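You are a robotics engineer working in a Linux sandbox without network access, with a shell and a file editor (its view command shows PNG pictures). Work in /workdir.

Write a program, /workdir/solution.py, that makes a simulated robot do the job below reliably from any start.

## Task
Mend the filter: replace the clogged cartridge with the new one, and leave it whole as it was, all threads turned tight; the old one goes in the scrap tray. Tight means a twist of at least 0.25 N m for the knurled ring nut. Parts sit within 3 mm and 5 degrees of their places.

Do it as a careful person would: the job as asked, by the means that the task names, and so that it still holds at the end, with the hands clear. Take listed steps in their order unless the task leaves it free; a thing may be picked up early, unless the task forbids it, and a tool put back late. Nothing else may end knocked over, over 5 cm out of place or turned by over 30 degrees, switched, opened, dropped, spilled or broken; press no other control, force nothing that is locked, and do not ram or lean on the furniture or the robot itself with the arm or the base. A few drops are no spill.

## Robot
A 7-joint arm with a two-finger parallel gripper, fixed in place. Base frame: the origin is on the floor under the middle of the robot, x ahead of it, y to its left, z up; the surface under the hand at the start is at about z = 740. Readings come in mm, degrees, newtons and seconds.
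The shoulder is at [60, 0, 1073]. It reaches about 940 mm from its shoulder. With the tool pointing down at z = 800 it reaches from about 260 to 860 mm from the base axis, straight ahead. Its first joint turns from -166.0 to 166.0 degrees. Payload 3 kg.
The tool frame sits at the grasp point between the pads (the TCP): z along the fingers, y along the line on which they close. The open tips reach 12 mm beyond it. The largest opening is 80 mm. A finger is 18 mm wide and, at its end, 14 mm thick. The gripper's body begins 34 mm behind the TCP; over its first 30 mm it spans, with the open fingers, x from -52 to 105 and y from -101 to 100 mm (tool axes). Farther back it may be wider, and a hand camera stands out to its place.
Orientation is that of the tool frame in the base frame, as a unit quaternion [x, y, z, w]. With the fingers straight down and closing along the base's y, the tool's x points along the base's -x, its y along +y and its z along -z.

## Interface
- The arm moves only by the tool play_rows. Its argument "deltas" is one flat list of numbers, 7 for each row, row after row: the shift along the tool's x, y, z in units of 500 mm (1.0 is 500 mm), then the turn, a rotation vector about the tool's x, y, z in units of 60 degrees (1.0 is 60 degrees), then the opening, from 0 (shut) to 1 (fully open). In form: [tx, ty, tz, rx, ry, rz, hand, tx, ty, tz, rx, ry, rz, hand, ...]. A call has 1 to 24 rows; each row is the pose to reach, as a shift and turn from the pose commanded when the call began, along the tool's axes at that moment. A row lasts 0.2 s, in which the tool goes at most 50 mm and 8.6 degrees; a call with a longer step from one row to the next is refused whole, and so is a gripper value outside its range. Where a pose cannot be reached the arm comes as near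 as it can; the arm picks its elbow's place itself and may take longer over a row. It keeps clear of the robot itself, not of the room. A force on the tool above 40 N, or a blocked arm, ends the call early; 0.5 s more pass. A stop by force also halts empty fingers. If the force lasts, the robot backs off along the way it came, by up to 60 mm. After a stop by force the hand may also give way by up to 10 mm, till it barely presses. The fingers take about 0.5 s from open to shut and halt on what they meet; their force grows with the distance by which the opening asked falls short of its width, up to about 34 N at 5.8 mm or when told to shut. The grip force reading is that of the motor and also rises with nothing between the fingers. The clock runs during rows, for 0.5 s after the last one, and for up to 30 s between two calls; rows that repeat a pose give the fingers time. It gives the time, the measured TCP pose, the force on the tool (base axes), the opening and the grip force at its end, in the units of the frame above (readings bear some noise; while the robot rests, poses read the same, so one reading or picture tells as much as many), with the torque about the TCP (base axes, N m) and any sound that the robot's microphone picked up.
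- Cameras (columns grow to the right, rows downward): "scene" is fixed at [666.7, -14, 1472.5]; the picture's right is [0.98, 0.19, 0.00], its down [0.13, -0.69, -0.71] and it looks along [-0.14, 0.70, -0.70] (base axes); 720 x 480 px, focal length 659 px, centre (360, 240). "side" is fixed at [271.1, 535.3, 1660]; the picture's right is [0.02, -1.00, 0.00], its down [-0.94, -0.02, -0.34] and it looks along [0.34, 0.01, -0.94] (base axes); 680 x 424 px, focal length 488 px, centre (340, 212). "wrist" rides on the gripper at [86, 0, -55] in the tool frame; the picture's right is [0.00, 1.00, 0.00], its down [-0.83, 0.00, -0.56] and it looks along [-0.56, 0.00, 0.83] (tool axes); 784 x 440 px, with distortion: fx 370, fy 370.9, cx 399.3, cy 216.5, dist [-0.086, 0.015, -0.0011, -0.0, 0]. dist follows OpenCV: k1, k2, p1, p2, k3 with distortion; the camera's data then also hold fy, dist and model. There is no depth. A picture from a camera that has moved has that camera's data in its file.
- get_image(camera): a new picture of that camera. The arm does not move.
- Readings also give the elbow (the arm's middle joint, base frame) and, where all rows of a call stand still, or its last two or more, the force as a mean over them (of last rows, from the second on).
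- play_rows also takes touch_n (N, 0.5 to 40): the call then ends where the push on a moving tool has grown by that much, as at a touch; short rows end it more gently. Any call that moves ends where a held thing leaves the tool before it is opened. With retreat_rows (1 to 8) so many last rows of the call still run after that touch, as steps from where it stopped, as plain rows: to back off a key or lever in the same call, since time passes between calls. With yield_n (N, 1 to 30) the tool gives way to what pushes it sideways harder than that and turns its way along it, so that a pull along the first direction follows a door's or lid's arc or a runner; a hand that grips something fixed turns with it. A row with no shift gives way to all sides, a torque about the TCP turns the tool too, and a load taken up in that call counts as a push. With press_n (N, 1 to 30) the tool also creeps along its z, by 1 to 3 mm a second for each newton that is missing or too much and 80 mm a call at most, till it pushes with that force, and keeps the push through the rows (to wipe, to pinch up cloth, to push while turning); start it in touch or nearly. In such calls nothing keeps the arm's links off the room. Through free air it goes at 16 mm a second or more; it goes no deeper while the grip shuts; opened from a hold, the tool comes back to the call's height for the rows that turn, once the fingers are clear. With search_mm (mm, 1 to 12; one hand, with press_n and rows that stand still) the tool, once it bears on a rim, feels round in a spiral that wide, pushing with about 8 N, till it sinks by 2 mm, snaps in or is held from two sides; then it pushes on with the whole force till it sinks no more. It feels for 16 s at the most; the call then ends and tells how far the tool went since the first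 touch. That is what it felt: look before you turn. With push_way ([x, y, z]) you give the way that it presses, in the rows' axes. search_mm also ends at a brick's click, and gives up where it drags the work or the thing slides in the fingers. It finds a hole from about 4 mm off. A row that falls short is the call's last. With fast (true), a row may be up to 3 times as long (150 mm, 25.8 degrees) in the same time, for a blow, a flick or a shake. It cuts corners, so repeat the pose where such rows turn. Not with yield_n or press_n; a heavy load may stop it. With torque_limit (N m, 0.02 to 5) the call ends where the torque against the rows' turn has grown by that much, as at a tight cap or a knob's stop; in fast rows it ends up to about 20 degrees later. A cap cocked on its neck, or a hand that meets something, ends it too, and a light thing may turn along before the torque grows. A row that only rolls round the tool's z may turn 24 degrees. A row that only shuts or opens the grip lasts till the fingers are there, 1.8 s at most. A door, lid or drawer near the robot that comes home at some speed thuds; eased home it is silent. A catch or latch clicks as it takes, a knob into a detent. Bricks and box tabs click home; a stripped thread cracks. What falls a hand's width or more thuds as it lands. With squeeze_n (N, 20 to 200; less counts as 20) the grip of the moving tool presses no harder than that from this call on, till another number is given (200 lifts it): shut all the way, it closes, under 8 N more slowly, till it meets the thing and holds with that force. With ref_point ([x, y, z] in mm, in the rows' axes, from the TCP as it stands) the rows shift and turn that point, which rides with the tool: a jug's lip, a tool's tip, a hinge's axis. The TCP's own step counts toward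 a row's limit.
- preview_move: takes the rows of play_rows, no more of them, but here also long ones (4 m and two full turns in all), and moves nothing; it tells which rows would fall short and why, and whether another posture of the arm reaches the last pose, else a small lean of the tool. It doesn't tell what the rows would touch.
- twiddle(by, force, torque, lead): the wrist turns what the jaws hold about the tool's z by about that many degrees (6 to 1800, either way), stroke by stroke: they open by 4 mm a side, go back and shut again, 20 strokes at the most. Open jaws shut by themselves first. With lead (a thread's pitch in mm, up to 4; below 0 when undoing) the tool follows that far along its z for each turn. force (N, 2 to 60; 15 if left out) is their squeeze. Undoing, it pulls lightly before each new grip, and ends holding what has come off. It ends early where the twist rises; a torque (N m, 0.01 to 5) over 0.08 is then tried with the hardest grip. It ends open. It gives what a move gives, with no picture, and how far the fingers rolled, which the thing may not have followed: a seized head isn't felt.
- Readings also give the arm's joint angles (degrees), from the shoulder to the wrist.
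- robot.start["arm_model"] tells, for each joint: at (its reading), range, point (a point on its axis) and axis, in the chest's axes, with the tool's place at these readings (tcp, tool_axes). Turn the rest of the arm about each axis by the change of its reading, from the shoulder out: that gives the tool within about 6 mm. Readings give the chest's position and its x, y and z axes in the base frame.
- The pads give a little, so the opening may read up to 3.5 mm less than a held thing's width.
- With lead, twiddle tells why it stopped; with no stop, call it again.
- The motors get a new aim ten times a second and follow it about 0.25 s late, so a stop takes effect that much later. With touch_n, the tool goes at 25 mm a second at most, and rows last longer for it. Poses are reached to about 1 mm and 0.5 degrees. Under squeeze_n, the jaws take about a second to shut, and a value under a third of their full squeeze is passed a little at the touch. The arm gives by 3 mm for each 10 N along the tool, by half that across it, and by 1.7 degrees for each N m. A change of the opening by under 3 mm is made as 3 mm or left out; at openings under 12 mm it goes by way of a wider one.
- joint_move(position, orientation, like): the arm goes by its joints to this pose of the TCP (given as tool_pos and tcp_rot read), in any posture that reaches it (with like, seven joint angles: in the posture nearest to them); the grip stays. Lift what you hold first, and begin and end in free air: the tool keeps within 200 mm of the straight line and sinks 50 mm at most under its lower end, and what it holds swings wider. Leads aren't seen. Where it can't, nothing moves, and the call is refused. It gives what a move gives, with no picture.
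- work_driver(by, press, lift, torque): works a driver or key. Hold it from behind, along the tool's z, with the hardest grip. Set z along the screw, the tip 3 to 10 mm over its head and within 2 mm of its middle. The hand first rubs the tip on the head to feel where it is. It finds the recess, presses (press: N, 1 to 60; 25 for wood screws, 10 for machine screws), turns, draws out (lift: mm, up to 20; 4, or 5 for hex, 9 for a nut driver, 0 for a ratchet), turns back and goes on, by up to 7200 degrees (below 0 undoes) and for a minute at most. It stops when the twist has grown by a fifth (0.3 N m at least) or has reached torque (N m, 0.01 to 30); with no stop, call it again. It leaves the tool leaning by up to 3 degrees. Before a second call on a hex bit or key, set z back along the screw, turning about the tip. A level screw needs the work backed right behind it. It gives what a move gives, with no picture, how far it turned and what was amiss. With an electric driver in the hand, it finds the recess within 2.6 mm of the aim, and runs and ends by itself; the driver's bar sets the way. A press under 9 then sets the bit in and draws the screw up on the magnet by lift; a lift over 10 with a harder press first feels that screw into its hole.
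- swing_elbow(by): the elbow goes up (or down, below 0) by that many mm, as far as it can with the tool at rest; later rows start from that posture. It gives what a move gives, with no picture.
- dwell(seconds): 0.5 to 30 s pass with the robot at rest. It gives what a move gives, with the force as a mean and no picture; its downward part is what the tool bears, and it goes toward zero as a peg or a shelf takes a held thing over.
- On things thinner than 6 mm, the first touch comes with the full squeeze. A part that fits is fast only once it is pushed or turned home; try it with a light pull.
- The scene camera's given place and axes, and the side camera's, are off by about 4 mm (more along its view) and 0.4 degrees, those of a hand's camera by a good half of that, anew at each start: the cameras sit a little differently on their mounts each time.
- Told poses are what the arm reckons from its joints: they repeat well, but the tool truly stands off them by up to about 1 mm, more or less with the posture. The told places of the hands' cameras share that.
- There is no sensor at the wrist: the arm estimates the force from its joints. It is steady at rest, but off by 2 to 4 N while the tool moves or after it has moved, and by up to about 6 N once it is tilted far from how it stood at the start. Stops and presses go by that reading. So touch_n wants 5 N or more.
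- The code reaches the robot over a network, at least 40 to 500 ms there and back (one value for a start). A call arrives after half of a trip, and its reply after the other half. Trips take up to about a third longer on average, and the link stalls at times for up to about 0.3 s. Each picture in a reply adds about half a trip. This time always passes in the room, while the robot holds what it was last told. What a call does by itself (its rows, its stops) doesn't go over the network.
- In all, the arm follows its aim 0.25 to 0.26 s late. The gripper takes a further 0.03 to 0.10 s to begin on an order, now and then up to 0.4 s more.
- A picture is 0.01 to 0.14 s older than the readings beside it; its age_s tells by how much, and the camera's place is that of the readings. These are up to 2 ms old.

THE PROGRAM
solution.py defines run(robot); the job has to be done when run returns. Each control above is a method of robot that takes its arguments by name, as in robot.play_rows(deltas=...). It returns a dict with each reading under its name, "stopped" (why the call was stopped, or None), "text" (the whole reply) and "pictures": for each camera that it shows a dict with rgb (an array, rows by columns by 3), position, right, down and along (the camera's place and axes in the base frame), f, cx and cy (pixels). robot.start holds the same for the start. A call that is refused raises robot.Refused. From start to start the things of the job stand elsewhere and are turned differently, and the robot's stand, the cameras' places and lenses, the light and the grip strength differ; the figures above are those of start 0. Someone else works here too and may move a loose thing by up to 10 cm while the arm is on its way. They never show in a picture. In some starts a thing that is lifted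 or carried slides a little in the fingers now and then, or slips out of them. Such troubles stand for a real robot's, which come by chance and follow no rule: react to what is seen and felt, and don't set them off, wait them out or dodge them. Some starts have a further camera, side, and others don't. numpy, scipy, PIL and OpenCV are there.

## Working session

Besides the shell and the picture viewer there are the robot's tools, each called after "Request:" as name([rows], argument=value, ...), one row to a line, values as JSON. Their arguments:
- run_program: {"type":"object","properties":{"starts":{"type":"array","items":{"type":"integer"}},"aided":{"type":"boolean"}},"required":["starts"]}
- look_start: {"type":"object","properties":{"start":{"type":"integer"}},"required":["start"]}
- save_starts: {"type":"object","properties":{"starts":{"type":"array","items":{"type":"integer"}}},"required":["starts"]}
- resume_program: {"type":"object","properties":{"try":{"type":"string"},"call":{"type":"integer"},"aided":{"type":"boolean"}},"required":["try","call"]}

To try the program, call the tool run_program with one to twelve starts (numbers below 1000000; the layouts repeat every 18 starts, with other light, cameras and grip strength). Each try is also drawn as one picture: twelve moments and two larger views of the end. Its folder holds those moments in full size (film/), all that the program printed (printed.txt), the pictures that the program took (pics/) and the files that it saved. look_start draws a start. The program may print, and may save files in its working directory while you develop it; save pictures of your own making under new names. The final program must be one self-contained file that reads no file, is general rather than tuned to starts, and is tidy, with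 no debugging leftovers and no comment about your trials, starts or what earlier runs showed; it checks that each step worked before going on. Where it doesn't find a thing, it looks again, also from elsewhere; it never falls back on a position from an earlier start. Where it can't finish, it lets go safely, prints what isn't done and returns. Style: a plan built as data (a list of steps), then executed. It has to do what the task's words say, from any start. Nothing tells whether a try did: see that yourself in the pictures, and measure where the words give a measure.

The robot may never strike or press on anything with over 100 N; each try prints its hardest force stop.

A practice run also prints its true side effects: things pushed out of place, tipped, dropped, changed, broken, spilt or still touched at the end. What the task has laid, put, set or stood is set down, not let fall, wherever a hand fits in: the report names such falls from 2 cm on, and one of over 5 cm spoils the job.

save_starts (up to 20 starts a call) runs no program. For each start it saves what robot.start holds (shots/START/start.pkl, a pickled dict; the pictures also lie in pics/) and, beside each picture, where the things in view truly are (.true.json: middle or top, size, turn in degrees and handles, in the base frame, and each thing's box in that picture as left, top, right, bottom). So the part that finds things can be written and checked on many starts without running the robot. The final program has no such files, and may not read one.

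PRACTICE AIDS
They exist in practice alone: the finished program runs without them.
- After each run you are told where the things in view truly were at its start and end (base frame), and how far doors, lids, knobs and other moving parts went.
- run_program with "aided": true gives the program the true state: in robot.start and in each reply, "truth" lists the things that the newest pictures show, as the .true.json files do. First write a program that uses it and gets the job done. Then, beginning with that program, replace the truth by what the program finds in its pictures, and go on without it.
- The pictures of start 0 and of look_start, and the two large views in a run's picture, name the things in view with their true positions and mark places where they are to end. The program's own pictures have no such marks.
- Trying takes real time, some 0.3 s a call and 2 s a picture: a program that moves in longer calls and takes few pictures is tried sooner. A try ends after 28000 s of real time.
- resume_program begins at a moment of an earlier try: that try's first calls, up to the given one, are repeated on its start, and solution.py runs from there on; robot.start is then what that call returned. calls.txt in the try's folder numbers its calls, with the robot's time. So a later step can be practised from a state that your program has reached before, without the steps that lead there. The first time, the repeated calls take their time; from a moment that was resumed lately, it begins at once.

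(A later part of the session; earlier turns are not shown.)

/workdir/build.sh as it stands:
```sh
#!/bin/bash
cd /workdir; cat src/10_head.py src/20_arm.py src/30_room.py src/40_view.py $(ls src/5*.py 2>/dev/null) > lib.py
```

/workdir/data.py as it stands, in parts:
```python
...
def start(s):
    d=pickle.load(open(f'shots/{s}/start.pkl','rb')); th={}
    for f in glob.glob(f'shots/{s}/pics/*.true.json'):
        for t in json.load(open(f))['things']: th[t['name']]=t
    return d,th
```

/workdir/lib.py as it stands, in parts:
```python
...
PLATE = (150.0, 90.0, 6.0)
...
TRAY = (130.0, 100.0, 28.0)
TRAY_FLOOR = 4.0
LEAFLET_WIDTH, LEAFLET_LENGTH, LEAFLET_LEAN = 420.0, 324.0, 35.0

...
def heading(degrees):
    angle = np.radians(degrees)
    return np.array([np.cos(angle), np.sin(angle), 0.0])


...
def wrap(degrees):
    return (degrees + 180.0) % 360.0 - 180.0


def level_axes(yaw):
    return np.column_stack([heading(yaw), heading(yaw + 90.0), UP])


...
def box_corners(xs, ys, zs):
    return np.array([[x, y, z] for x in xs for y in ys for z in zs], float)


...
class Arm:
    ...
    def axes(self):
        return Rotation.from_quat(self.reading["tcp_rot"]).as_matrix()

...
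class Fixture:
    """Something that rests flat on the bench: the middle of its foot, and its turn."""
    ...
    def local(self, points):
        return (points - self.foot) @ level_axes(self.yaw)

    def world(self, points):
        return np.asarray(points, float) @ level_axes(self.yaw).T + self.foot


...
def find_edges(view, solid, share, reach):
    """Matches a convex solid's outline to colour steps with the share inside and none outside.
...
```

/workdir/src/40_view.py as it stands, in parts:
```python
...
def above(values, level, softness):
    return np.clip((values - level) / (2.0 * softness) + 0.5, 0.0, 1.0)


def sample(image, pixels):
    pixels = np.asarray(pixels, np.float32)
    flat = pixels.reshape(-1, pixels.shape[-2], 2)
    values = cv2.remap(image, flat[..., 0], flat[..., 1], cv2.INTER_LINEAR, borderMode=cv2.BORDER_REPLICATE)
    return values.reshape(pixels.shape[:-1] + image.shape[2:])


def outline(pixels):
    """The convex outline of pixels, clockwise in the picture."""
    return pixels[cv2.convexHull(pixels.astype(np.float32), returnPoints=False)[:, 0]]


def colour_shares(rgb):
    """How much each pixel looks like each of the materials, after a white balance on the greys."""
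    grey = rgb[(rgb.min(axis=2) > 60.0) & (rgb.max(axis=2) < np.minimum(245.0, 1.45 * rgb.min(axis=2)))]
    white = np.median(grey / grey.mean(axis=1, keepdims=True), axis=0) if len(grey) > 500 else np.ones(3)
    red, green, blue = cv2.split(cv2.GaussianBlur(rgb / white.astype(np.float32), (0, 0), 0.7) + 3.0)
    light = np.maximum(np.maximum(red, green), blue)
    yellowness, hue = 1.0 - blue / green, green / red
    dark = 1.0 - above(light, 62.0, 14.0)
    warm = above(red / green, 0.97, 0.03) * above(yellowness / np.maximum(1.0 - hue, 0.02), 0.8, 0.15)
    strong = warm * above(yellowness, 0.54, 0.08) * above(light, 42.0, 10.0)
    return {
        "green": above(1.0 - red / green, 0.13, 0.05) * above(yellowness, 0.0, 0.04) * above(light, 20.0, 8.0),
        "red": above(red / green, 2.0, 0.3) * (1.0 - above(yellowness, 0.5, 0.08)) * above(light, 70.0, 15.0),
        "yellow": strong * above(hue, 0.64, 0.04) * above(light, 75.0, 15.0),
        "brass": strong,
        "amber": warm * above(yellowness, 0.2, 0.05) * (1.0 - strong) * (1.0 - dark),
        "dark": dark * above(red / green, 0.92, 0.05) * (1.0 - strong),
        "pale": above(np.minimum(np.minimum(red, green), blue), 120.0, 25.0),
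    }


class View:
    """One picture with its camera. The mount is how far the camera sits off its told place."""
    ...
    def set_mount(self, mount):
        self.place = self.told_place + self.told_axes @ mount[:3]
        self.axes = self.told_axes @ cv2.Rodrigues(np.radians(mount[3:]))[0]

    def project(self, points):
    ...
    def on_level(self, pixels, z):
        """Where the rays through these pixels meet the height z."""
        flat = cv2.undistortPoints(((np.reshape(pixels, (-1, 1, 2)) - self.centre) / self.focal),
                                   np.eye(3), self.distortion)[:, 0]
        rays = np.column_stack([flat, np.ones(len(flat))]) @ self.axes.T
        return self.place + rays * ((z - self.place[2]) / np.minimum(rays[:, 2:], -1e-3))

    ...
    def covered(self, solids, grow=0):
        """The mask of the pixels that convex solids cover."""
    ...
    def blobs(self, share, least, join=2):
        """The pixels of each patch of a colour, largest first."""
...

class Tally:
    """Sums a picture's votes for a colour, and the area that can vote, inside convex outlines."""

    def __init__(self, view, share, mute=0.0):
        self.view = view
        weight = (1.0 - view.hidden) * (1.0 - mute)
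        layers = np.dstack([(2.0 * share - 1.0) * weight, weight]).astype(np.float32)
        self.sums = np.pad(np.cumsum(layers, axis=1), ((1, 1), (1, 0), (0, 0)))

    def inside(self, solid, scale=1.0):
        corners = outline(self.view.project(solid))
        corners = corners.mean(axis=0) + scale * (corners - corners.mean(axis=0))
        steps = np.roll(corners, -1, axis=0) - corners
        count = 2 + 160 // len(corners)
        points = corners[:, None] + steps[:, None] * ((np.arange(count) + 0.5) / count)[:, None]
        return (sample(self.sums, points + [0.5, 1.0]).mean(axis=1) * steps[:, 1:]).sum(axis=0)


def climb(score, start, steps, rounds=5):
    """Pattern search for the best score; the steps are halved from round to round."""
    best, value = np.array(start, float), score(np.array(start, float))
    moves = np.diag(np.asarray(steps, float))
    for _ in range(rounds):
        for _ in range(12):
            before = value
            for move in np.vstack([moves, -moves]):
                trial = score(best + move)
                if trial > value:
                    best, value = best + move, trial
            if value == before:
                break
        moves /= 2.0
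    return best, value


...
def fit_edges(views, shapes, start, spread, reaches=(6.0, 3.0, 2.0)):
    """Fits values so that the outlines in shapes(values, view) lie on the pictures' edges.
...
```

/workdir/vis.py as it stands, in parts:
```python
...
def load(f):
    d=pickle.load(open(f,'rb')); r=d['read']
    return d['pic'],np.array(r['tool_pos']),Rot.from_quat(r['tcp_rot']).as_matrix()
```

View /workdir/v/a.png

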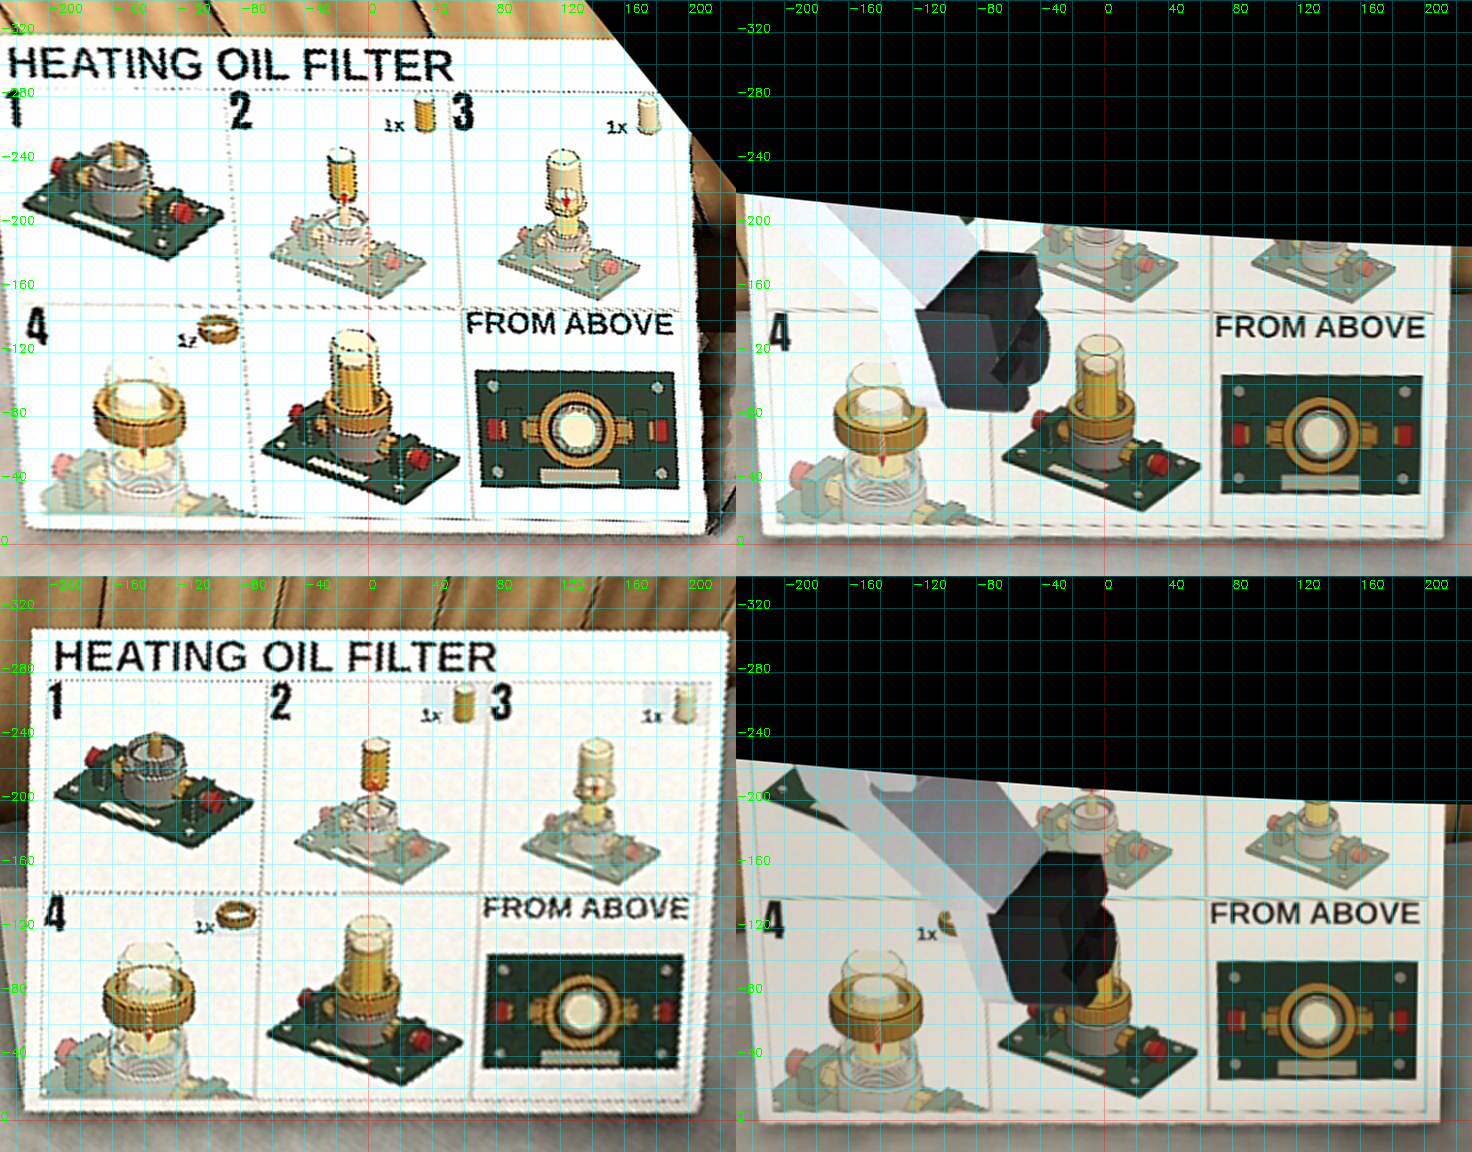

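```bash
cd /workdir && python3 - <<'E'
import re
s=open('src/40_view.py').read()
a=s.index('class Tally:'); b=s.index('def climb(')
s=s[:a]+'''class Tally:
    """Sums how much of a colour a picture shows inside convex outlines."""

    def __init__(self, view, share):
        self.view = view
        seen = 1.0 - view.hidden
        self.sums = np.pad(np.cumsum(np.dstack([share * seen, seen]), axis=1), ((1, 1), (1, 0), (0, 0))).astype(np.float32)

    def inside(self, corners):
        """The amount of the colour and the area in sight."""
        steps = np.roll(corners, -1, axis=0) - corners
        count = 2 + 160 // len(corners)
        points = corners[:, None] + steps[:, None] * ((np.arange(count) + 0.5) / count)[:, None]
        return (sample(self.sums, points + [0.5, 1.0]).mean(axis=1) * steps[:, 1:]).sum(axis=0)

    def match(self, solid, face=None):
        """Up to 0.7 where the colour fills the solid's outline, bar one face, and ends there; 0 if unseen."""
        if ((solid - self.view.place) @ self.view.axes[:, 2]).min() < 30.0:
            return 0.0
        corners = outline(self.view.project(solid))
        if len(corners) < 3:
            return 0.0
        area = cv2.contourArea(corners.astype(np.float32))
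        colour, seen = self.inside(corners)
        spill = self.inside(1.3 * corners - 0.3 * corners.mean(axis=0))[0] - colour
        if face is not None:
            corners = outline(self.view.project(face))
            on_face, face_seen = self.inside(corners)
            colour, seen, spill = colour - on_face, seen - face_seen, spill + on_face
            area = max(area - cv2.contourArea(corners.astype(np.float32)), 0.5 * area)
        return (colour - 0.3 * seen - spill) / max(area, 1.0)


'''+s[b:]
open('src/40_view.py','w').write(s)
E
cat > src/50_find.py <<'E'


# ---------------------------------------------------------------- finding things

PLATE_SOLID = box_corners((-PLATE[0] / 2.0, PLATE[0] / 2.0), (-PLATE[1] / 2.0, PLATE[1] / 2.0), (0.0, PLATE[2]))
TRAY_SOLID = box_corners((-TRAY[0] / 2.0, TRAY[0] / 2.0), (-TRAY[1] / 2.0, TRAY[1] / 2.0), (0.0, TRAY[2]))


def on_leaflet(spots):
    """From (across, up the sheet) to the leaflet's own axes."""
    lean = np.radians(LEAFLET_LEAN)
    return np.array([(across, up * np.sin(lean), up * np.cos(lean)) for across, up in spots])


LEAFLET_SOLID = on_leaflet([(side * LEAFLET_WIDTH / 2.0, up) for side in (-1, 1) for up in (0.0, LEAFLET_LENGTH)])
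LEAFLET_PRINTS = [on_leaflet([(70, 26), (192, 26), (192, 98), (70, 98)]),
                  on_leaflet([(-62, 45), (-15, 78), (60, 45), (27, 15)]),
                  on_leaflet([(-197, 203), (-150, 236), (-75, 200), (-110, 170)])]


def patch_centres(views, colour, z, least=25):
    """Where the patches of a colour lie if they are at the height z."""
    return [view.on_level(blob.mean(axis=0), z)[0] for view in views for blob in view.blobs(view.share[colour], least, 4)]


def best_fits(score, seeds, steps, count=3):
    """Climbs from the most promising seeds. Gives (score, values) pairs, the best first."""
    seeds = sorted(seeds, key=score, reverse=True)[:count]
    return sorted((climb(score, seed, steps)[::-1] for seed in seeds), key=lambda fit: -fit[0])


def find_box(views, colour, solid, bench, allowed):
    """A box of one colour on the bench, or None."""
    tallies = [Tally(view, view.share[colour]) for view in views]

    def fixture(values):
        return Fixture(np.array([values[0], values[1], bench]), values[2])

    def score(values):
        return sum(tally.match(fixture(values).world(solid)) for tally in tallies)

    centres = [centre for centre in patch_centres(views, colour, bench + solid[:, 2].mean(), 60) if allowed(centre)]
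    fits = best_fits(score, [(x, y, yaw) for x, y, _ in centres for yaw in range(0, 180, 30)], (16.0, 16.0, 12.0), 5)
    return (fixture(fits[0][1]), fits[0][0]) if fits else (None, 0.0)


def find_leaflet(views, plate):
    """The leaflet that leans behind the filter, known by its dark green prints; or None."""
    tallies = [Tally(view, view.share["ink"] * (1 - view.covered([plate.world(PLATE_SOLID)], 3))) for view in views]

    def fixture(values):
        return Fixture(plate.world([values[0], values[1], 0.0]), plate.yaw + values[2])

    def score(values):
        return sum(tally.match(fixture(values).world(part)) for tally in tallies for part in LEAFLET_PRINTS)

    seeds = []
    for part in LEAFLET_PRINTS:
        middle = part.mean(axis=0)
        for centre in patch_centres(views, "ink", plate.foot[2] + middle[2], 60):
            seeds += [(*(plate.local(centre) - level_axes(turn) @ middle)[:2], turn) for turn in (-24.0, -8.0, 8.0, 24.0)]
    fits = best_fits(score, [seed for seed in seeds if 60.0 < seed[1] < 450.0 and abs(seed[0]) < 400.0], (12.0, 12.0, 6.0))
    return (fixture(fits[0][1]), fits[0][0]) if fits else (None, 0.0)
E
python3 - <<'E'
s=open('/workdir/src/40_view.py').read()
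s=s.replace('''    return {
        "green": above(1.0 - red / green, 0.13, 0.05) * above(yellowness, 0.0, 0.04) * above(light, 20.0, 8.0),''','''    plate = above(1.0 - red / green, 0.13, 0.05) * above(yellowness, 0.0, 0.04) * above(light, 20.0, 8.0)
    return {
        "green": plate,
        "ink": np.maximum(plate, dark * above(hue, 0.97, 0.04)),''')
open('/workdir/src/40_view.py','w').write(s)
s=open('/workdir/src/10_head.py').read()
s=s.replace("420.0, 324.0, 35.0","420.0, 310.0, 35.0")
open('/workdir/src/10_head.py','w').write(s)
E
./build.sh; cat > t_coarse.py <<'E'
import sys,time,data,numpy as np
from lib import *
for s in range(int(sys.argv[1]),int(sys.argv[2])):
    d,t=data.start(s); t0=time.time()
    V={k:View(p) for k,p in d['pictures'].items()}
    out='%2d'%s
    for cams in (('scene','wrist','side'),('scene','wrist')):
        views=[V[c] for c in cams if c in V]
        f,sc=find_box(views,'green',PLATE_SOLID,740.,lambda c:300<np.hypot(*c[:2])<1000)
        T=t['filter dome']
        out+=' | F %5.1f %5.1f s%.2f'%(np.linalg.norm(f.foot[:2]-T['centre'][:2]),(f.yaw-T['yaw']+90)%180-90,sc)
        f=Fixture(np.array([*T['centre'][:2],740.]),T['yaw'])
        tr,sc=find_box(views,'red',TRAY_SOLID,740.,lambda c:True)
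        T=t['oilf scrap']
        out+=' T %5.1f %5.1f s%.2f'%(np.linalg.norm(tr.foot[:2]-T['top'][:2]),(tr.yaw-T['yaw']+90)%180-90,sc)
        l,sc=find_leaflet(views,f)
        if l:
            out+=' L s%.2f'%sc
            if 'leaflet' in t:
                T=t['leaflet']; e=l.local(np.array([*T['centre'][:2],740.])-96*heading(T['yaw']+90))
                out+=' %4.0f %4.0f %4.0f'%(e[0],e[1],wrap(l.yaw-T['yaw']))
            else: out+=' '*15
    print(out,'%.1fs'%(time.time()-t0))
E
python3 t_coarse.py 0 38
```

```text
 0 | F   3.9  -0.8 s0.45 T   5.0   1.0 s1.53 L s0.37                | F   3.8   0.0 s0.32 T   5.9   0.2 s1.02 L s0.03                2.1s
 1 | F   3.5   0.0 s0.35 T   2.0   0.0 s1.30 L s0.16                | F   4.3   0.0 s0.26 T   0.3   0.0 s0.91 L s0.14                2.2s
 2 | F   6.6   0.0 s0.29 T   4.3   0.8 s1.35 L s0.32                | F   7.7   3.0 s0.21 T   4.4   1.5 s0.86 L s0.31                1.7s
 3 | F   3.5   0.8 s0.47 T   6.8   0.2 s1.39 L s-0.28                | F   2.5   0.8 s0.34 T   5.5  -0.5 s1.02 L s-0.11                2.0s
 4 | F   2.9  -1.5 s0.29 T   8.0   0.5 s1.25 L s0.44                | F   2.9  -1.5 s0.23 T   7.4   2.0 s0.72 L s0.33                1.6s
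 5 | F   2.8   1.5 s0.28 T   4.8  -1.8 s0.88 L s0.47                | F   5.0   0.0 s0.13 T  16.6  -1.8 s0.37 L s0.27                1.8s
 6 | F   4.6   0.8 s0.33 T   5.3   0.2 s1.24 L s-0.02                | F   4.6   0.8 s0.19 T   8.2   1.0 s1.04 L s-0.14                2.0s
 7 | F   2.7   0.0 s0.42 T   4.8  -0.2 s1.39 L s-0.24                | F   2.7   0.0 s0.31 T   5.9   0.5 s0.89 L s-0.13                1.7s
 8 | F   2.2  -0.8 s0.23 T   4.6   0.2 s1.11 L s0.26                | F   3.5  -0.8 s0.24 T   4.9   0.2 s1.03 L s0.46                1.9s
 9 | F   3.2  -0.8 s0.26 T   3.6  -0.2 s0.87 L s0.18                | F   3.6   0.0 s0.20 T   4.5  -0.2 s0.30 L s0.27                1.6s
10 | F   3.4   0.0 s0.15 T   7.6  -0.2 s1.35 L s0.79                | F   3.0   3.0 s0.11 T   8.0  -1.0 s0.80 L s0.55                1.9s
11 | F   1.9   0.0 s0.36 T   6.0  -0.5 s0.91 L s0.03                | F   2.3   0.8 s0.23 T   7.6   0.2 s0.40 L s0.12                1.7s
12 | F   0.8   0.0 s0.40 T  10.2  -0.5 s1.26 L s0.63                | F   4.4  -0.8 s0.28 T  13.9   1.0 s0.82 L s0.05                2.1s
13 | F   3.6   0.0 s0.30 T   2.4   3.0 s1.38 L s0.25                | F   3.6  -0.8 s0.25 T   1.9   0.0 s0.87 L s0.26                1.9s
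14 | F   5.6   0.0 s0.32 T   1.4  -1.2 s1.17 L s0.04                | F   4.2   0.8 s0.26 T   1.8   1.0 s0.84 L s0.04                2.0s
15 | F   4.2  -3.8 s0.18 T   1.0  -0.8 s0.86 L s-0.25                | F  10.0   0.0 s0.12 T  13.7  -3.0 s0.37 L s0.01                1.6s
16 | F   3.6   0.8 s0.34 T   5.2   0.8 s1.23 L s0.39                | F   3.9   0.0 s0.16 T   5.7   0.8 s0.79 L s-0.16                1.7s
17 | F   1.7   0.8 s0.29 T   4.3  -0.5 s1.25 L s-0.31                | F   3.4   0.8 s0.22 T   4.5  -0.5 s1.02 L s-0.25                1.5s
18 | F   3.0  -1.5 s0.20 T   5.7  -1.2 s1.30 L s-0.16                | F   6.5  -0.8 s0.16 T   8.2   1.0 s0.77 L s0.05                1.8s
19 | F   3.7  -0.8 s0.34 T   2.3   1.5 s1.34 L s-0.02                | F   4.8   0.0 s0.26 T   4.4   0.0 s0.81 L s-0.01                1.7s
20 | F   0.9   0.0 s0.30 T   6.8  -1.5 s1.00 L s0.24                | F   4.5  -1.5 s0.20 T   2.2   0.0 s0.63 L s0.16                1.9s
21 | F   6.7  -1.5 s0.23 T   4.8   1.0 s1.07 L s0.14                | F   8.9  -1.5 s0.20 T   3.4   0.2 s0.59 L s0.96                1.4s
22 | F   0.7   0.8 s0.40 T   4.1   2.0 s1.05 L s0.25                | F   3.6   0.0 s0.35 T   1.2   2.0 s0.93 L s0.32                1.9s
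23 | F   3.3   0.0 s0.43 T   4.1  -1.0 s1.48 L s0.02                | F   4.6  -0.8 s0.31 T   4.8  -2.5 s1.01 L s0.18                1.4s
24 | F   6.7  -3.0 s0.25 T   4.0   1.0 s1.34 L s0.20                | F   9.0   0.0 s0.24 T   5.2   1.0 s0.99 L s0.32                1.4s
25 | F   1.9   0.8 s0.33 T   2.5   1.2 s0.90 L s0.35                | F   2.9  -3.0 s0.20 T   5.6   0.5 s0.85 L s0.42                1.4s
26 | F   3.7   0.0 s0.36 T   0.6  -1.2 s1.45 L s0.05                | F   3.0   0.0 s0.22 T   1.0  -1.2 s0.94 L s0.01                1.5s
27 | F   2.1   0.0 s0.42 T   2.2   1.2 s1.36 L s0.32                | F   4.0   0.0 s0.31 T   1.3   1.2 s0.88 L s0.26                1.6s
28 | F   0.5   0.0 s0.30 T   5.1  -0.2 s1.40 L s0.12                | F   2.1  -1.5 s0.27 T   4.1  -0.2 s0.95 L s0.05                1.6s
29 | F   3.7   0.8 s0.30 T   4.6  -0.5 s0.44 L s0.23                | F   8.5   0.0 s0.20 T   7.2   1.8 s0.18 L s0.06                2.2s
30 | F   2.0   0.0 s0.29 T   5.6   1.0 s1.35 L s-0.23                | F   2.0   0.0 s0.21 T   7.0   1.0 s1.06 L s0.11                1.5s
31 | F   1.2   3.0 s0.21 T   5.4   0.8 s1.16 L s-0.01                | F   3.5   1.5 s0.17 T   3.4   0.0 s0.61 L s0.02                1.9s
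32 | F   2.5   0.0 s0.29 T   5.0   1.0 s1.10 L s0.18                | F   1.9   3.0 s0.18 T   4.6   1.0 s0.81 L s0.24                1.5s
33 | F   6.1   3.0 s0.17 T   9.7   0.0 s1.30 L s0.21                | F   1.2   1.5 s0.15 T   3.7   0.0 s0.81 L s0.21                1.6s
34 | F   1.1   0.0 s0.35 T   3.8   1.5 s1.40 L s-0.41                | F   1.9   0.8 s0.24 T   3.0   1.5 s0.87 L s-0.07                1.6s
35 | F   3.5  -0.8 s0.36 T   5.1  -2.8 s1.12 L s0.25                | F   3.1   0.8 s0.28 T   2.2  -1.2 s0.55 L s0.31                1.6s
36 | F   7.9   0.8 s0.37 T   5.7  -0.5 s1.44 L s0.23                | F   8.4   0.8 s0.27 T   5.8  -0.5 s0.97 L s0.25                1.7s
37 | F   3.0   0.0 s0.29 T   6.3   0.8 s1.18 L s0.13                | F   3.2   1.5 s0.20 T   8.7   2.2 s0.59 L s0.16                1.4s
```

```bash
cd /workdir && cat > t_show.py <<'E'
import sys,data,numpy as np,cv2
from lib import *
rows=[]
for s in map(int,sys.argv[2:]):
    d,t=data.start(s); V=[View(p) for p in d['pictures'].values()]
    T=t['filter dome']; f=Fixture(np.array([*T['centre'][:2],740.]),T['yaw'])
    l,sc=find_leaflet(V,f); row=[]
    for v in (V[0],V[2]):
        im=v.rgb.astype(np.uint8)[:,:,::-1].copy(); m=cv2.cvtColor((v.share[sys.argv[1]]*255).astype(np.uint8),cv2.COLOR_GRAY2BGR)
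        for p in LEAFLET_PRINTS+[LEAFLET_SOLID]:
            for i in (im,m): cv2.polylines(i,[outline(v.project(l.world(p))).round().astype(np.int32)],True,(255,0,255),1)
        row+=[cv2.resize(i,(450,300),interpolation=cv2.INTER_AREA) for i in (im,m)]
    rows.append(np.hstack(row))
cv2.imwrite('v/a.png',np.vstack(rows))
E
python3 t_show.py ink 3 7 17 34
```

```text
(no output)
```

View /workdir/v/a.png

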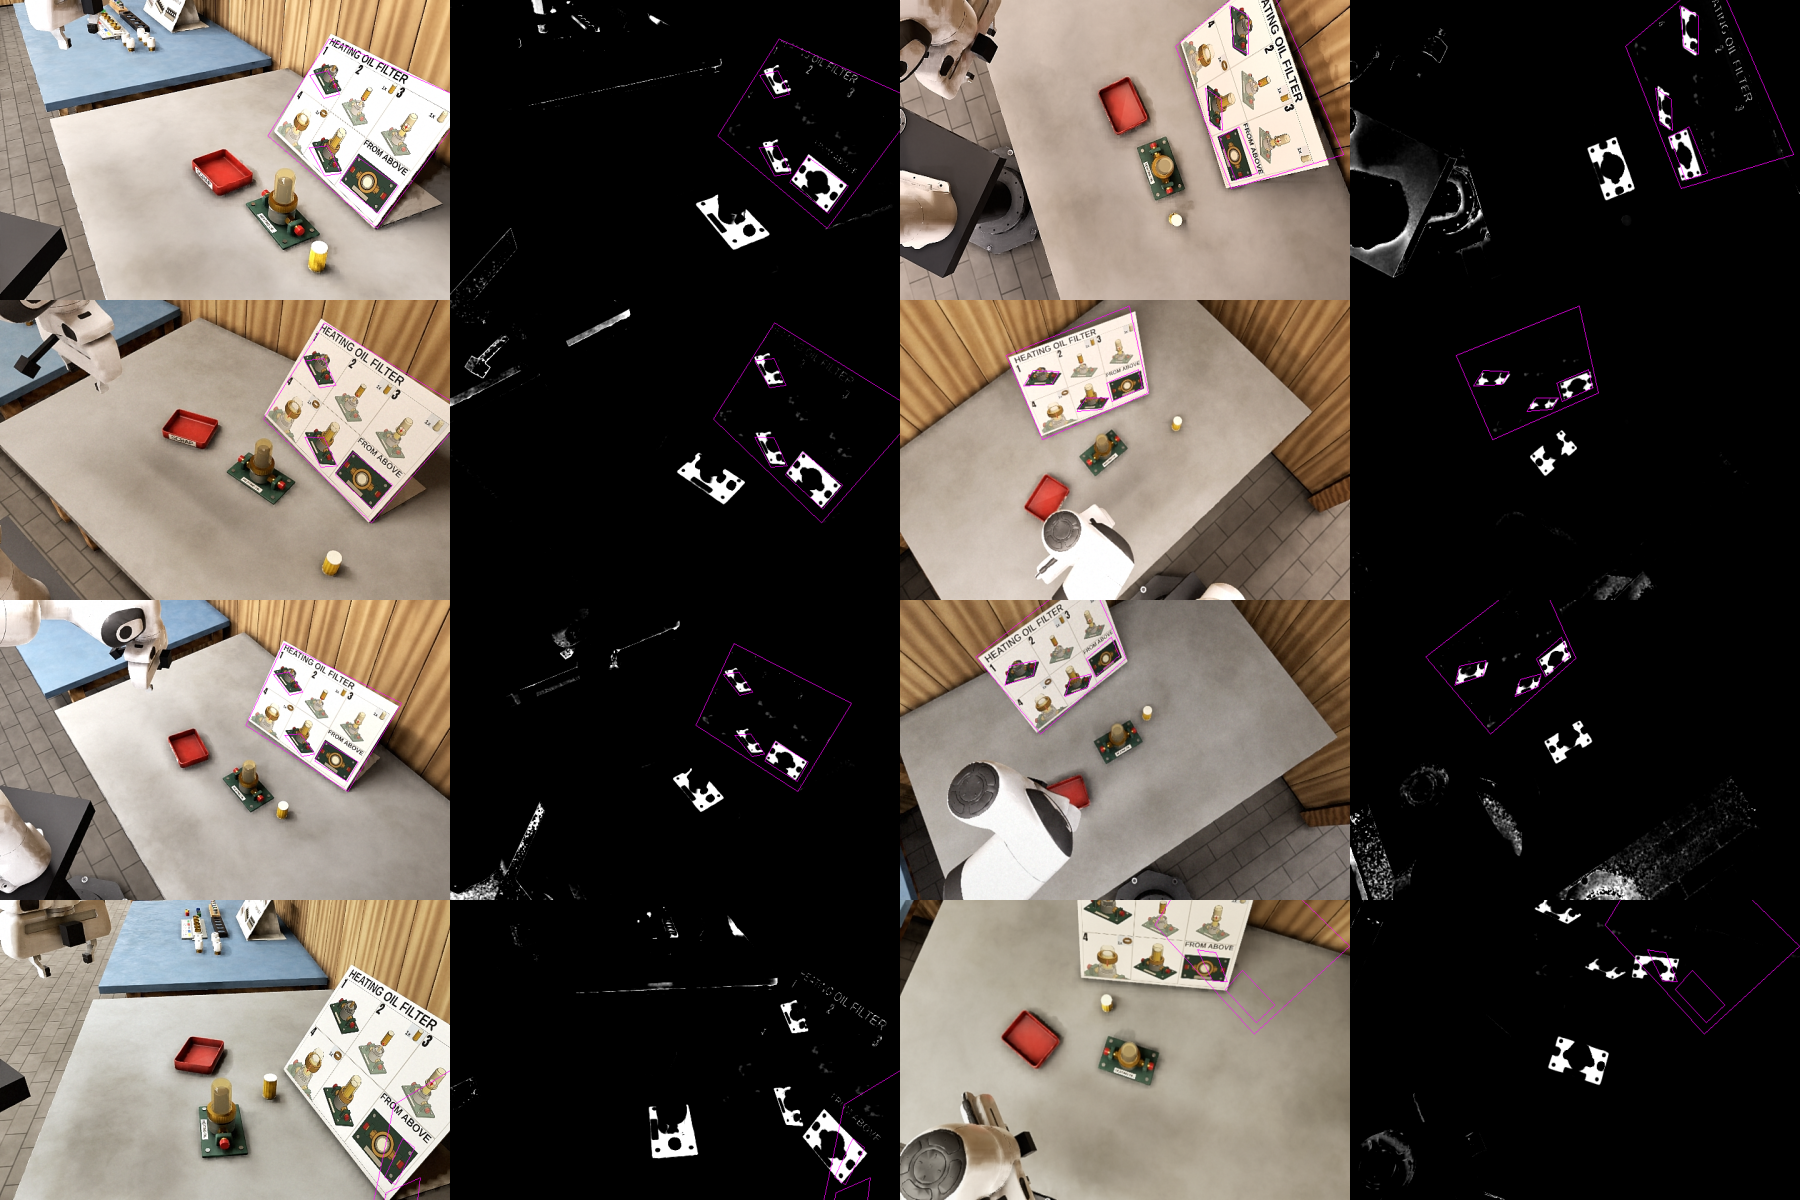

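```bash
cd /workdir && python3 - <<'E'
s=open('src/40_view.py').read()
s=s.replace("(colour - 0.3 * seen - spill)","(colour - 0.12 * seen - spill)").replace("Up to 0.7 where","Near 0.9 where")
s=s.replace('''    plate = above(1.0 - red / green, 0.13, 0.05) * above(yellowness, 0.0, 0.04) * above(light, 20.0, 8.0)
    return {
        "green": plate,
        "ink": np.maximum(plate, dark * above(hue, 0.97, 0.04)),''','''    return {
        "green": above(1.0 - red / green, 0.13, 0.05) * above(yellowness, 0.0, 0.04) * above(light, 20.0, 8.0),''')
open('src/40_view.py','w').write(s)
s=open('src/50_find.py').read()
s=s.replace('"ink"','"green"')
s+='''

def measure_filter(views, plate):
    """Fits the filter's place together with the hand camera's mount to the plate's edges.

    Gives the filter, the mount and the number of edge points that agree.
    """
    def shapes(values, view):
        view.set_mount(values[6:])
        solid = PLATE_SOLID + np.sign(PLATE_SOLID) * [values[4], values[5], 0.0]
        return [(Fixture(values[:3], values[3]).world(solid), view.share["green"])]

    start = np.r_[plate.foot, plate.yaw, np.zeros(8)]
    spread = np.r_[30.0, 30.0, 30.0, 10.0, 0.5, 0.5, [2.0] * 3, [0.25] * 3]
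    values, agreeing = fit_edges(views, shapes, start, spread, (12.0, 6.0, 3.0, 2.0))
    return Fixture(values[:3], values[3]), values[6:], agreeing, values[4:6]
'''
open('src/50_find.py','w').write(s)
E
./build.sh; python3 t_coarse.py 0 38 | awk '{print $1,$6,$12,"|",$17,$23}' | tr '\n' ';'; echo
cat > t_fine.py <<'E'
import sys,time,glob,pickle,numpy as np
from lib import *
def ld(f):
    x=pickle.load(open(f,'rb')); return x
for r in sorted(glob.glob('runs/01[01]_*')):
    X=[ld(f) for f in sorted(glob.glob(r+'/p00[1-5]*.pkl'))]
    V=[View(x['pic']) for x in X]; t0=time.time()
    T={t['name']:t for t in X[2]['truth']}['filter dome']
    f,sc=find_box(V[:2],'green',PLATE_SOLID,740.,lambda c:300<np.hypot(*c[:2])<1000)
    l,sl=find_leaflet(V[:2],Fixture(f.foot,T['yaw']))
    L={t['name']:t for x in X for t in x['truth']}['leaflet']; e=l.local(np.array([*L['centre'][:2],740.])-96*heading(L['yaw']+90))
    W=[V[0]]+V[2:]
    g,m,n,gr=measure_filter(W,f)
    print(r[5:], 'coarse',(f.foot-[*T['centre'][:2],740]).round(1),'%.2f'%sc,'L %.2f'%sl,e[:2].round(),round(wrap(l.yaw-L['yaw'])),'fine',g.foot.round(2),round((g.yaw-T['yaw']+90)%180-90,2),'m',m.round(2),n,gr.round(2),'%.1fs'%(time.time()-t0))
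E
python3 t_fine.py
```

```text
0 s0.99 s1.32 | s0.68 s0.79;1 s0.89 s1.47 | s0.62 s1.01;2 s0.83 s1.22 | s0.57 s0.89;3 s1.01 s1.25 | s0.70 s0.94;4 s0.83 s1.43 | s0.59 s0.99;5 s0.73 s1.40 | s0.40 s0.87;6 s0.87 s1.20 | s0.55 s0.84;7 s0.96 s1.05 | s0.67 s0.66;8 s0.77 s1.47 | s0.60 s1.27;9 s0.80 s1.13 | s0.56 s0.80;10 s0.69 s1.63 | s0.47 s1.16;11 s0.90 s1.32 | s0.59 s0.87;12 s0.94 s1.33 | s0.64 s0.87;13 s0.84 s1.50 | s0.61 s1.02;14 s0.86 s1.21 | s0.62 s0.86;15 s0.72 s0.87 | s0.48 s0.61;16 s0.88 s1.46 | s0.52 s0.87;17 s0.83 s1.06 | s0.58 s0.74;18 s0.74 s1.04 | s0.52 s0.79;19 s0.88 s1.17 | s0.62 s0.79;20 s0.84 s1.44 | s0.56 s0.94;21 s0.64 s0.95 | s0.42 s0.64;22 s0.94 s1.48 | s0.71 s1.15;23 s0.97 s1.15 | s0.67 s0.78;24 s0.65 s1.25 | s0.46 s0.89;25 s0.87 s1.49 | s0.56 s1.24;26 s0.90 s1.38 | s0.58 s0.86;27 s0.96 s1.59 | s0.67 s1.03;28 s0.84 s1.06 | s0.63 s0.54;29 s0.84 s1.47 | s0.56 s0.86;30 s0.83 s1.20 | s0.57 s1.01;31 s0.75 s1.17 | s0.53 s0.77;32 s0.83 s1.19 | s0.54 s0.75;33 s0.71 s1.18 | s0.51 s0.82;34 s0.89 s1.53 | s0.60 s1.08;35 s0.90 s1.38 | s0.64 s1.02;36 s0.91 s1.29 | s0.63 s0.80;37 s0.83 s1.15 | s0.56 s0.90;
010_start0 coarse [-0.8  3.   0. ] 0.52 L 1.27 [ 1. -7.] 2 fine [593.67 523.96 738.82] -0.01 m [-2.24 -1.17 -0.63 -0.04  0.09 -0.07] 411 [-0.72 -0.6 ] 0.6s
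010_start1 coarse [-4.1 -0.5  0. ] 0.55 L 1.01 [-2.  1.] 1 fine [640.12 -50.5  738.68] -0.12 m [ 0.32  1.63  1.02 -0.19 -0.05 -0.07] 429 [-0.44 -0.43] 0.7s
010_start12 coarse [1.3 0.1 0. ] 0.61 L 0.95 [ -9. -10.] 0 fine [558.5  488.22 738.57] 0.06 m [ 0.74 -0.8  -0.5  -0.01  0.15 -0.07] 449 [-0.53 -0.52] 0.5s
011_start10 coarse [-0.5 -1.7  0. ] 0.40 L 1.25 [-5.  3.] 3 fine [590.56 249.48 734.89] 0.35 m [-0.97 -1.73 -1.45 -0.48  0.4  -0.1 ] 407 [-0.05 -0.2 ] 0.7s
011_start11 coarse [-3.6 -1.   0. ] 0.47 L 0.85 [18. -4.] 2 fine [664.41 380.38 739.05] 0.01 m [-0.9   0.24  0.5  -0.03  0.05 -0.03] 447 [-0.5  -0.61] 0.7s
011_start12 coarse [ 4.3 -0.9  0. ] 0.60 L 0.95 [ -9. -10.] 0 fine [558.4  488.02 738.44] 0.08 m [ 0.68 -0.73 -0.37  0.03  0.17 -0.09] 447 [-0.56 -0.55] 0.6s
011_start13 coarse [-3.1 -1.2  0. ] 0.58 L 1.18 [1. 3.] 2 fine [593.13 382.01 735.61] 0.73 m [ 2.19 -2.28 -1.43 -0.2  -0.14 -1.09] 420 [-0.4  -0.57] 0.9s
011_start16 coarse [1.2 0.3 0. ] 0.44 L 1.11 [ 3. -5.] 2 fine [664.85 381.25 740.33] 0.24 m [-0.79 -0.46  0.24  0.1   0.21 -0.17] 455 [-0.54 -0.58] 0.6s
011_start2 coarse [-5.   4.2  0. ] 0.58 L 0.84 [-8.  7.] 4 fine [ 640.4  -149.41  737.74] 0.09 m [ 0.17 -1.54 -0.91 -0.39 -0.05 -0.03] 443 [-0.13 -0.34] 0.6s
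011_start3 coarse [0.3 1.1 0. ] 0.69 L 1.16 [  6. -10.] 2 fine [593.88 381.69 741.76] 0.01 m [ 0.55  0.77  0.49  0.11 -0.13 -0.06] 439 [-0.3  -0.54] 0.7s
011_start5 coarse [2.6 0.2 0. ] 0.46 L 1.06 [ 3. -7.] 2 fine [594.12 453.11 732.56] -0.07 m [ 0.13 -2.81 -0.89  0.19  0.16 -0.01] 419 [-0.52 -0.45] 0.6s
011_start6 coarse [1.1 2.  0. ] 0.54 L 1.20 [-0. -5.] 2 fine [ 524.41 -593.84  740.08] 0.82 m [ 1.27  0.97  0.98 -0.13 -0.12 -0.57] 418 [-0.12 -0.35] 0.6s
011_start7 coarse [ 1.1 -0.   0. ] 0.58 L 1.08 [ 1. -4.] 2 fine [ 640.26 -150.58  740.36] 0.14 m [ 1.26 -0.07  0.04  0.02  0.02  0.08] 472 [-0.46 -0.49] 0.7s
011_start8 coarse [-2.7  2.   0. ] 0.61 L 1.10 [-2. -2.] 1 fine [ 640.46 -199.13  737.61] 0.02 m [ 1.42  1.48  2.33 -0.25 -0.17  0.04] 458 [-0.56 -0.55] 0.5s
011_start9 coarse [-3.1 -1.1  0. ] 0.51 L 0.88 [4. 4.] 2 fine [595.82 522.53 737.03] 0.43 m [-1.47 -0.11  0.15 -0.24  0.12 -0.23] 417 [-0.45 -0.5 ] 0.6s
```

```bash
cd /workdir && cat > t_fine2.py <<'E'
import sys,time,glob,pickle,numpy as np
from lib import *
rows=[]
for r in sys.argv[1:]:
    X=[pickle.load(open(f,'rb')) for f in sorted(glob.glob('runs/'+r+'/p00[1-5]*.pkl'))]
    V=[View(x['pic']) for x in X]
    print({k:v for k,v in X[0]['pic'].items() if k!='rgb'})
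    f,sc=find_box(V[:2],'green',PLATE_SOLID,740.,lambda c:300<np.hypot(*c[:2])<1000)
    W=[V[0]]+V[2:]
    g,m,n,gr=measure_filter(W,f); row=[]
    for v in W:
        solid=g.world(PLATE_SOLID+np.sign(PLATE_SOLID)*[*gr,0]); k=3 if v is W[0] else 1.6
        c=v.project(g.foot); M=np.array([[k,0,240-k*c[0]],[0,k,220-k*c[1]]])
        im=cv2.warpAffine(v.rgb.astype(np.uint8)[:,:,::-1].copy(),M,(480,440),flags=cv2.INTER_CUBIC)
        a,b,fr,nm,px=find_edges(v,solid,v.share['green'],3.)
        p=v.project(solid[a]*(1-fr)+solid[b]*fr)
        for p0,p1 in zip(p,px):
            cv2.line(im,tuple(((M[:,:2]@p0+M[:,2])*16).astype(int)),tuple(((M[:,:2]@(p0+8*(p1-p0))+M[:,2])*16).astype(int)),(255,0,255),1,cv2.LINE_AA,4)
        row.append(im)
    rows.append(np.hstack(row))
cv2.imwrite('v/a.png',np.vstack(rows))
E
python3 t_fine2.py 011_start5 011_start13 011_start6
```

```text
{'position': array([ 468.8,  344.8, 1087.3]), 'right': array([-0.6469,  0.7625,  0.0018]), 'down': array([0.6319, 0.5349, 0.5608]), 'along': array([ 0.4267,  0.364 , -0.8279]), 'f': 370.0, 'cx': 399.3, 'cy': 216.5, 'fy': 370.9, 'dist': array([-0.086 ,  0.015 , -0.0011, -0.    ,  0.    ]), 'model': 'radial', 'age_s': 0.029}
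{'position': array([ 459.2,  286.5, 1087.2]), 'right': array([-0.5813,  0.8136, -0.001 ]), 'down': array([0.6723, 0.4808, 0.5629]), 'along': array([ 0.4585,  0.3266, -0.8265]), 'f': 370.0, 'cx': 399.3, 'cy': 216.5, 'fy': 370.9, 'dist': array([-0.086 ,  0.015 , -0.0011, -0.    ,  0.    ]), 'model': 'radial', 'age_s': 0.045}
{'position': array([ 421.9, -463.6, 1087.2]), 'right': array([0.7873, 0.6166, 0.    ]), 'down': array([ 0.5099, -0.6511,  0.5622]), 'along': array([ 0.3467, -0.4427, -0.827 ]), 'f': 370.0, 'cx': 399.3, 'cy': 216.5, 'fy': 370.9, 'dist': array([-0.086 ,  0.015 , -0.0011, -0.    ,  0.    ]), 'model': 'radial', 'age_s': 0.039}
```

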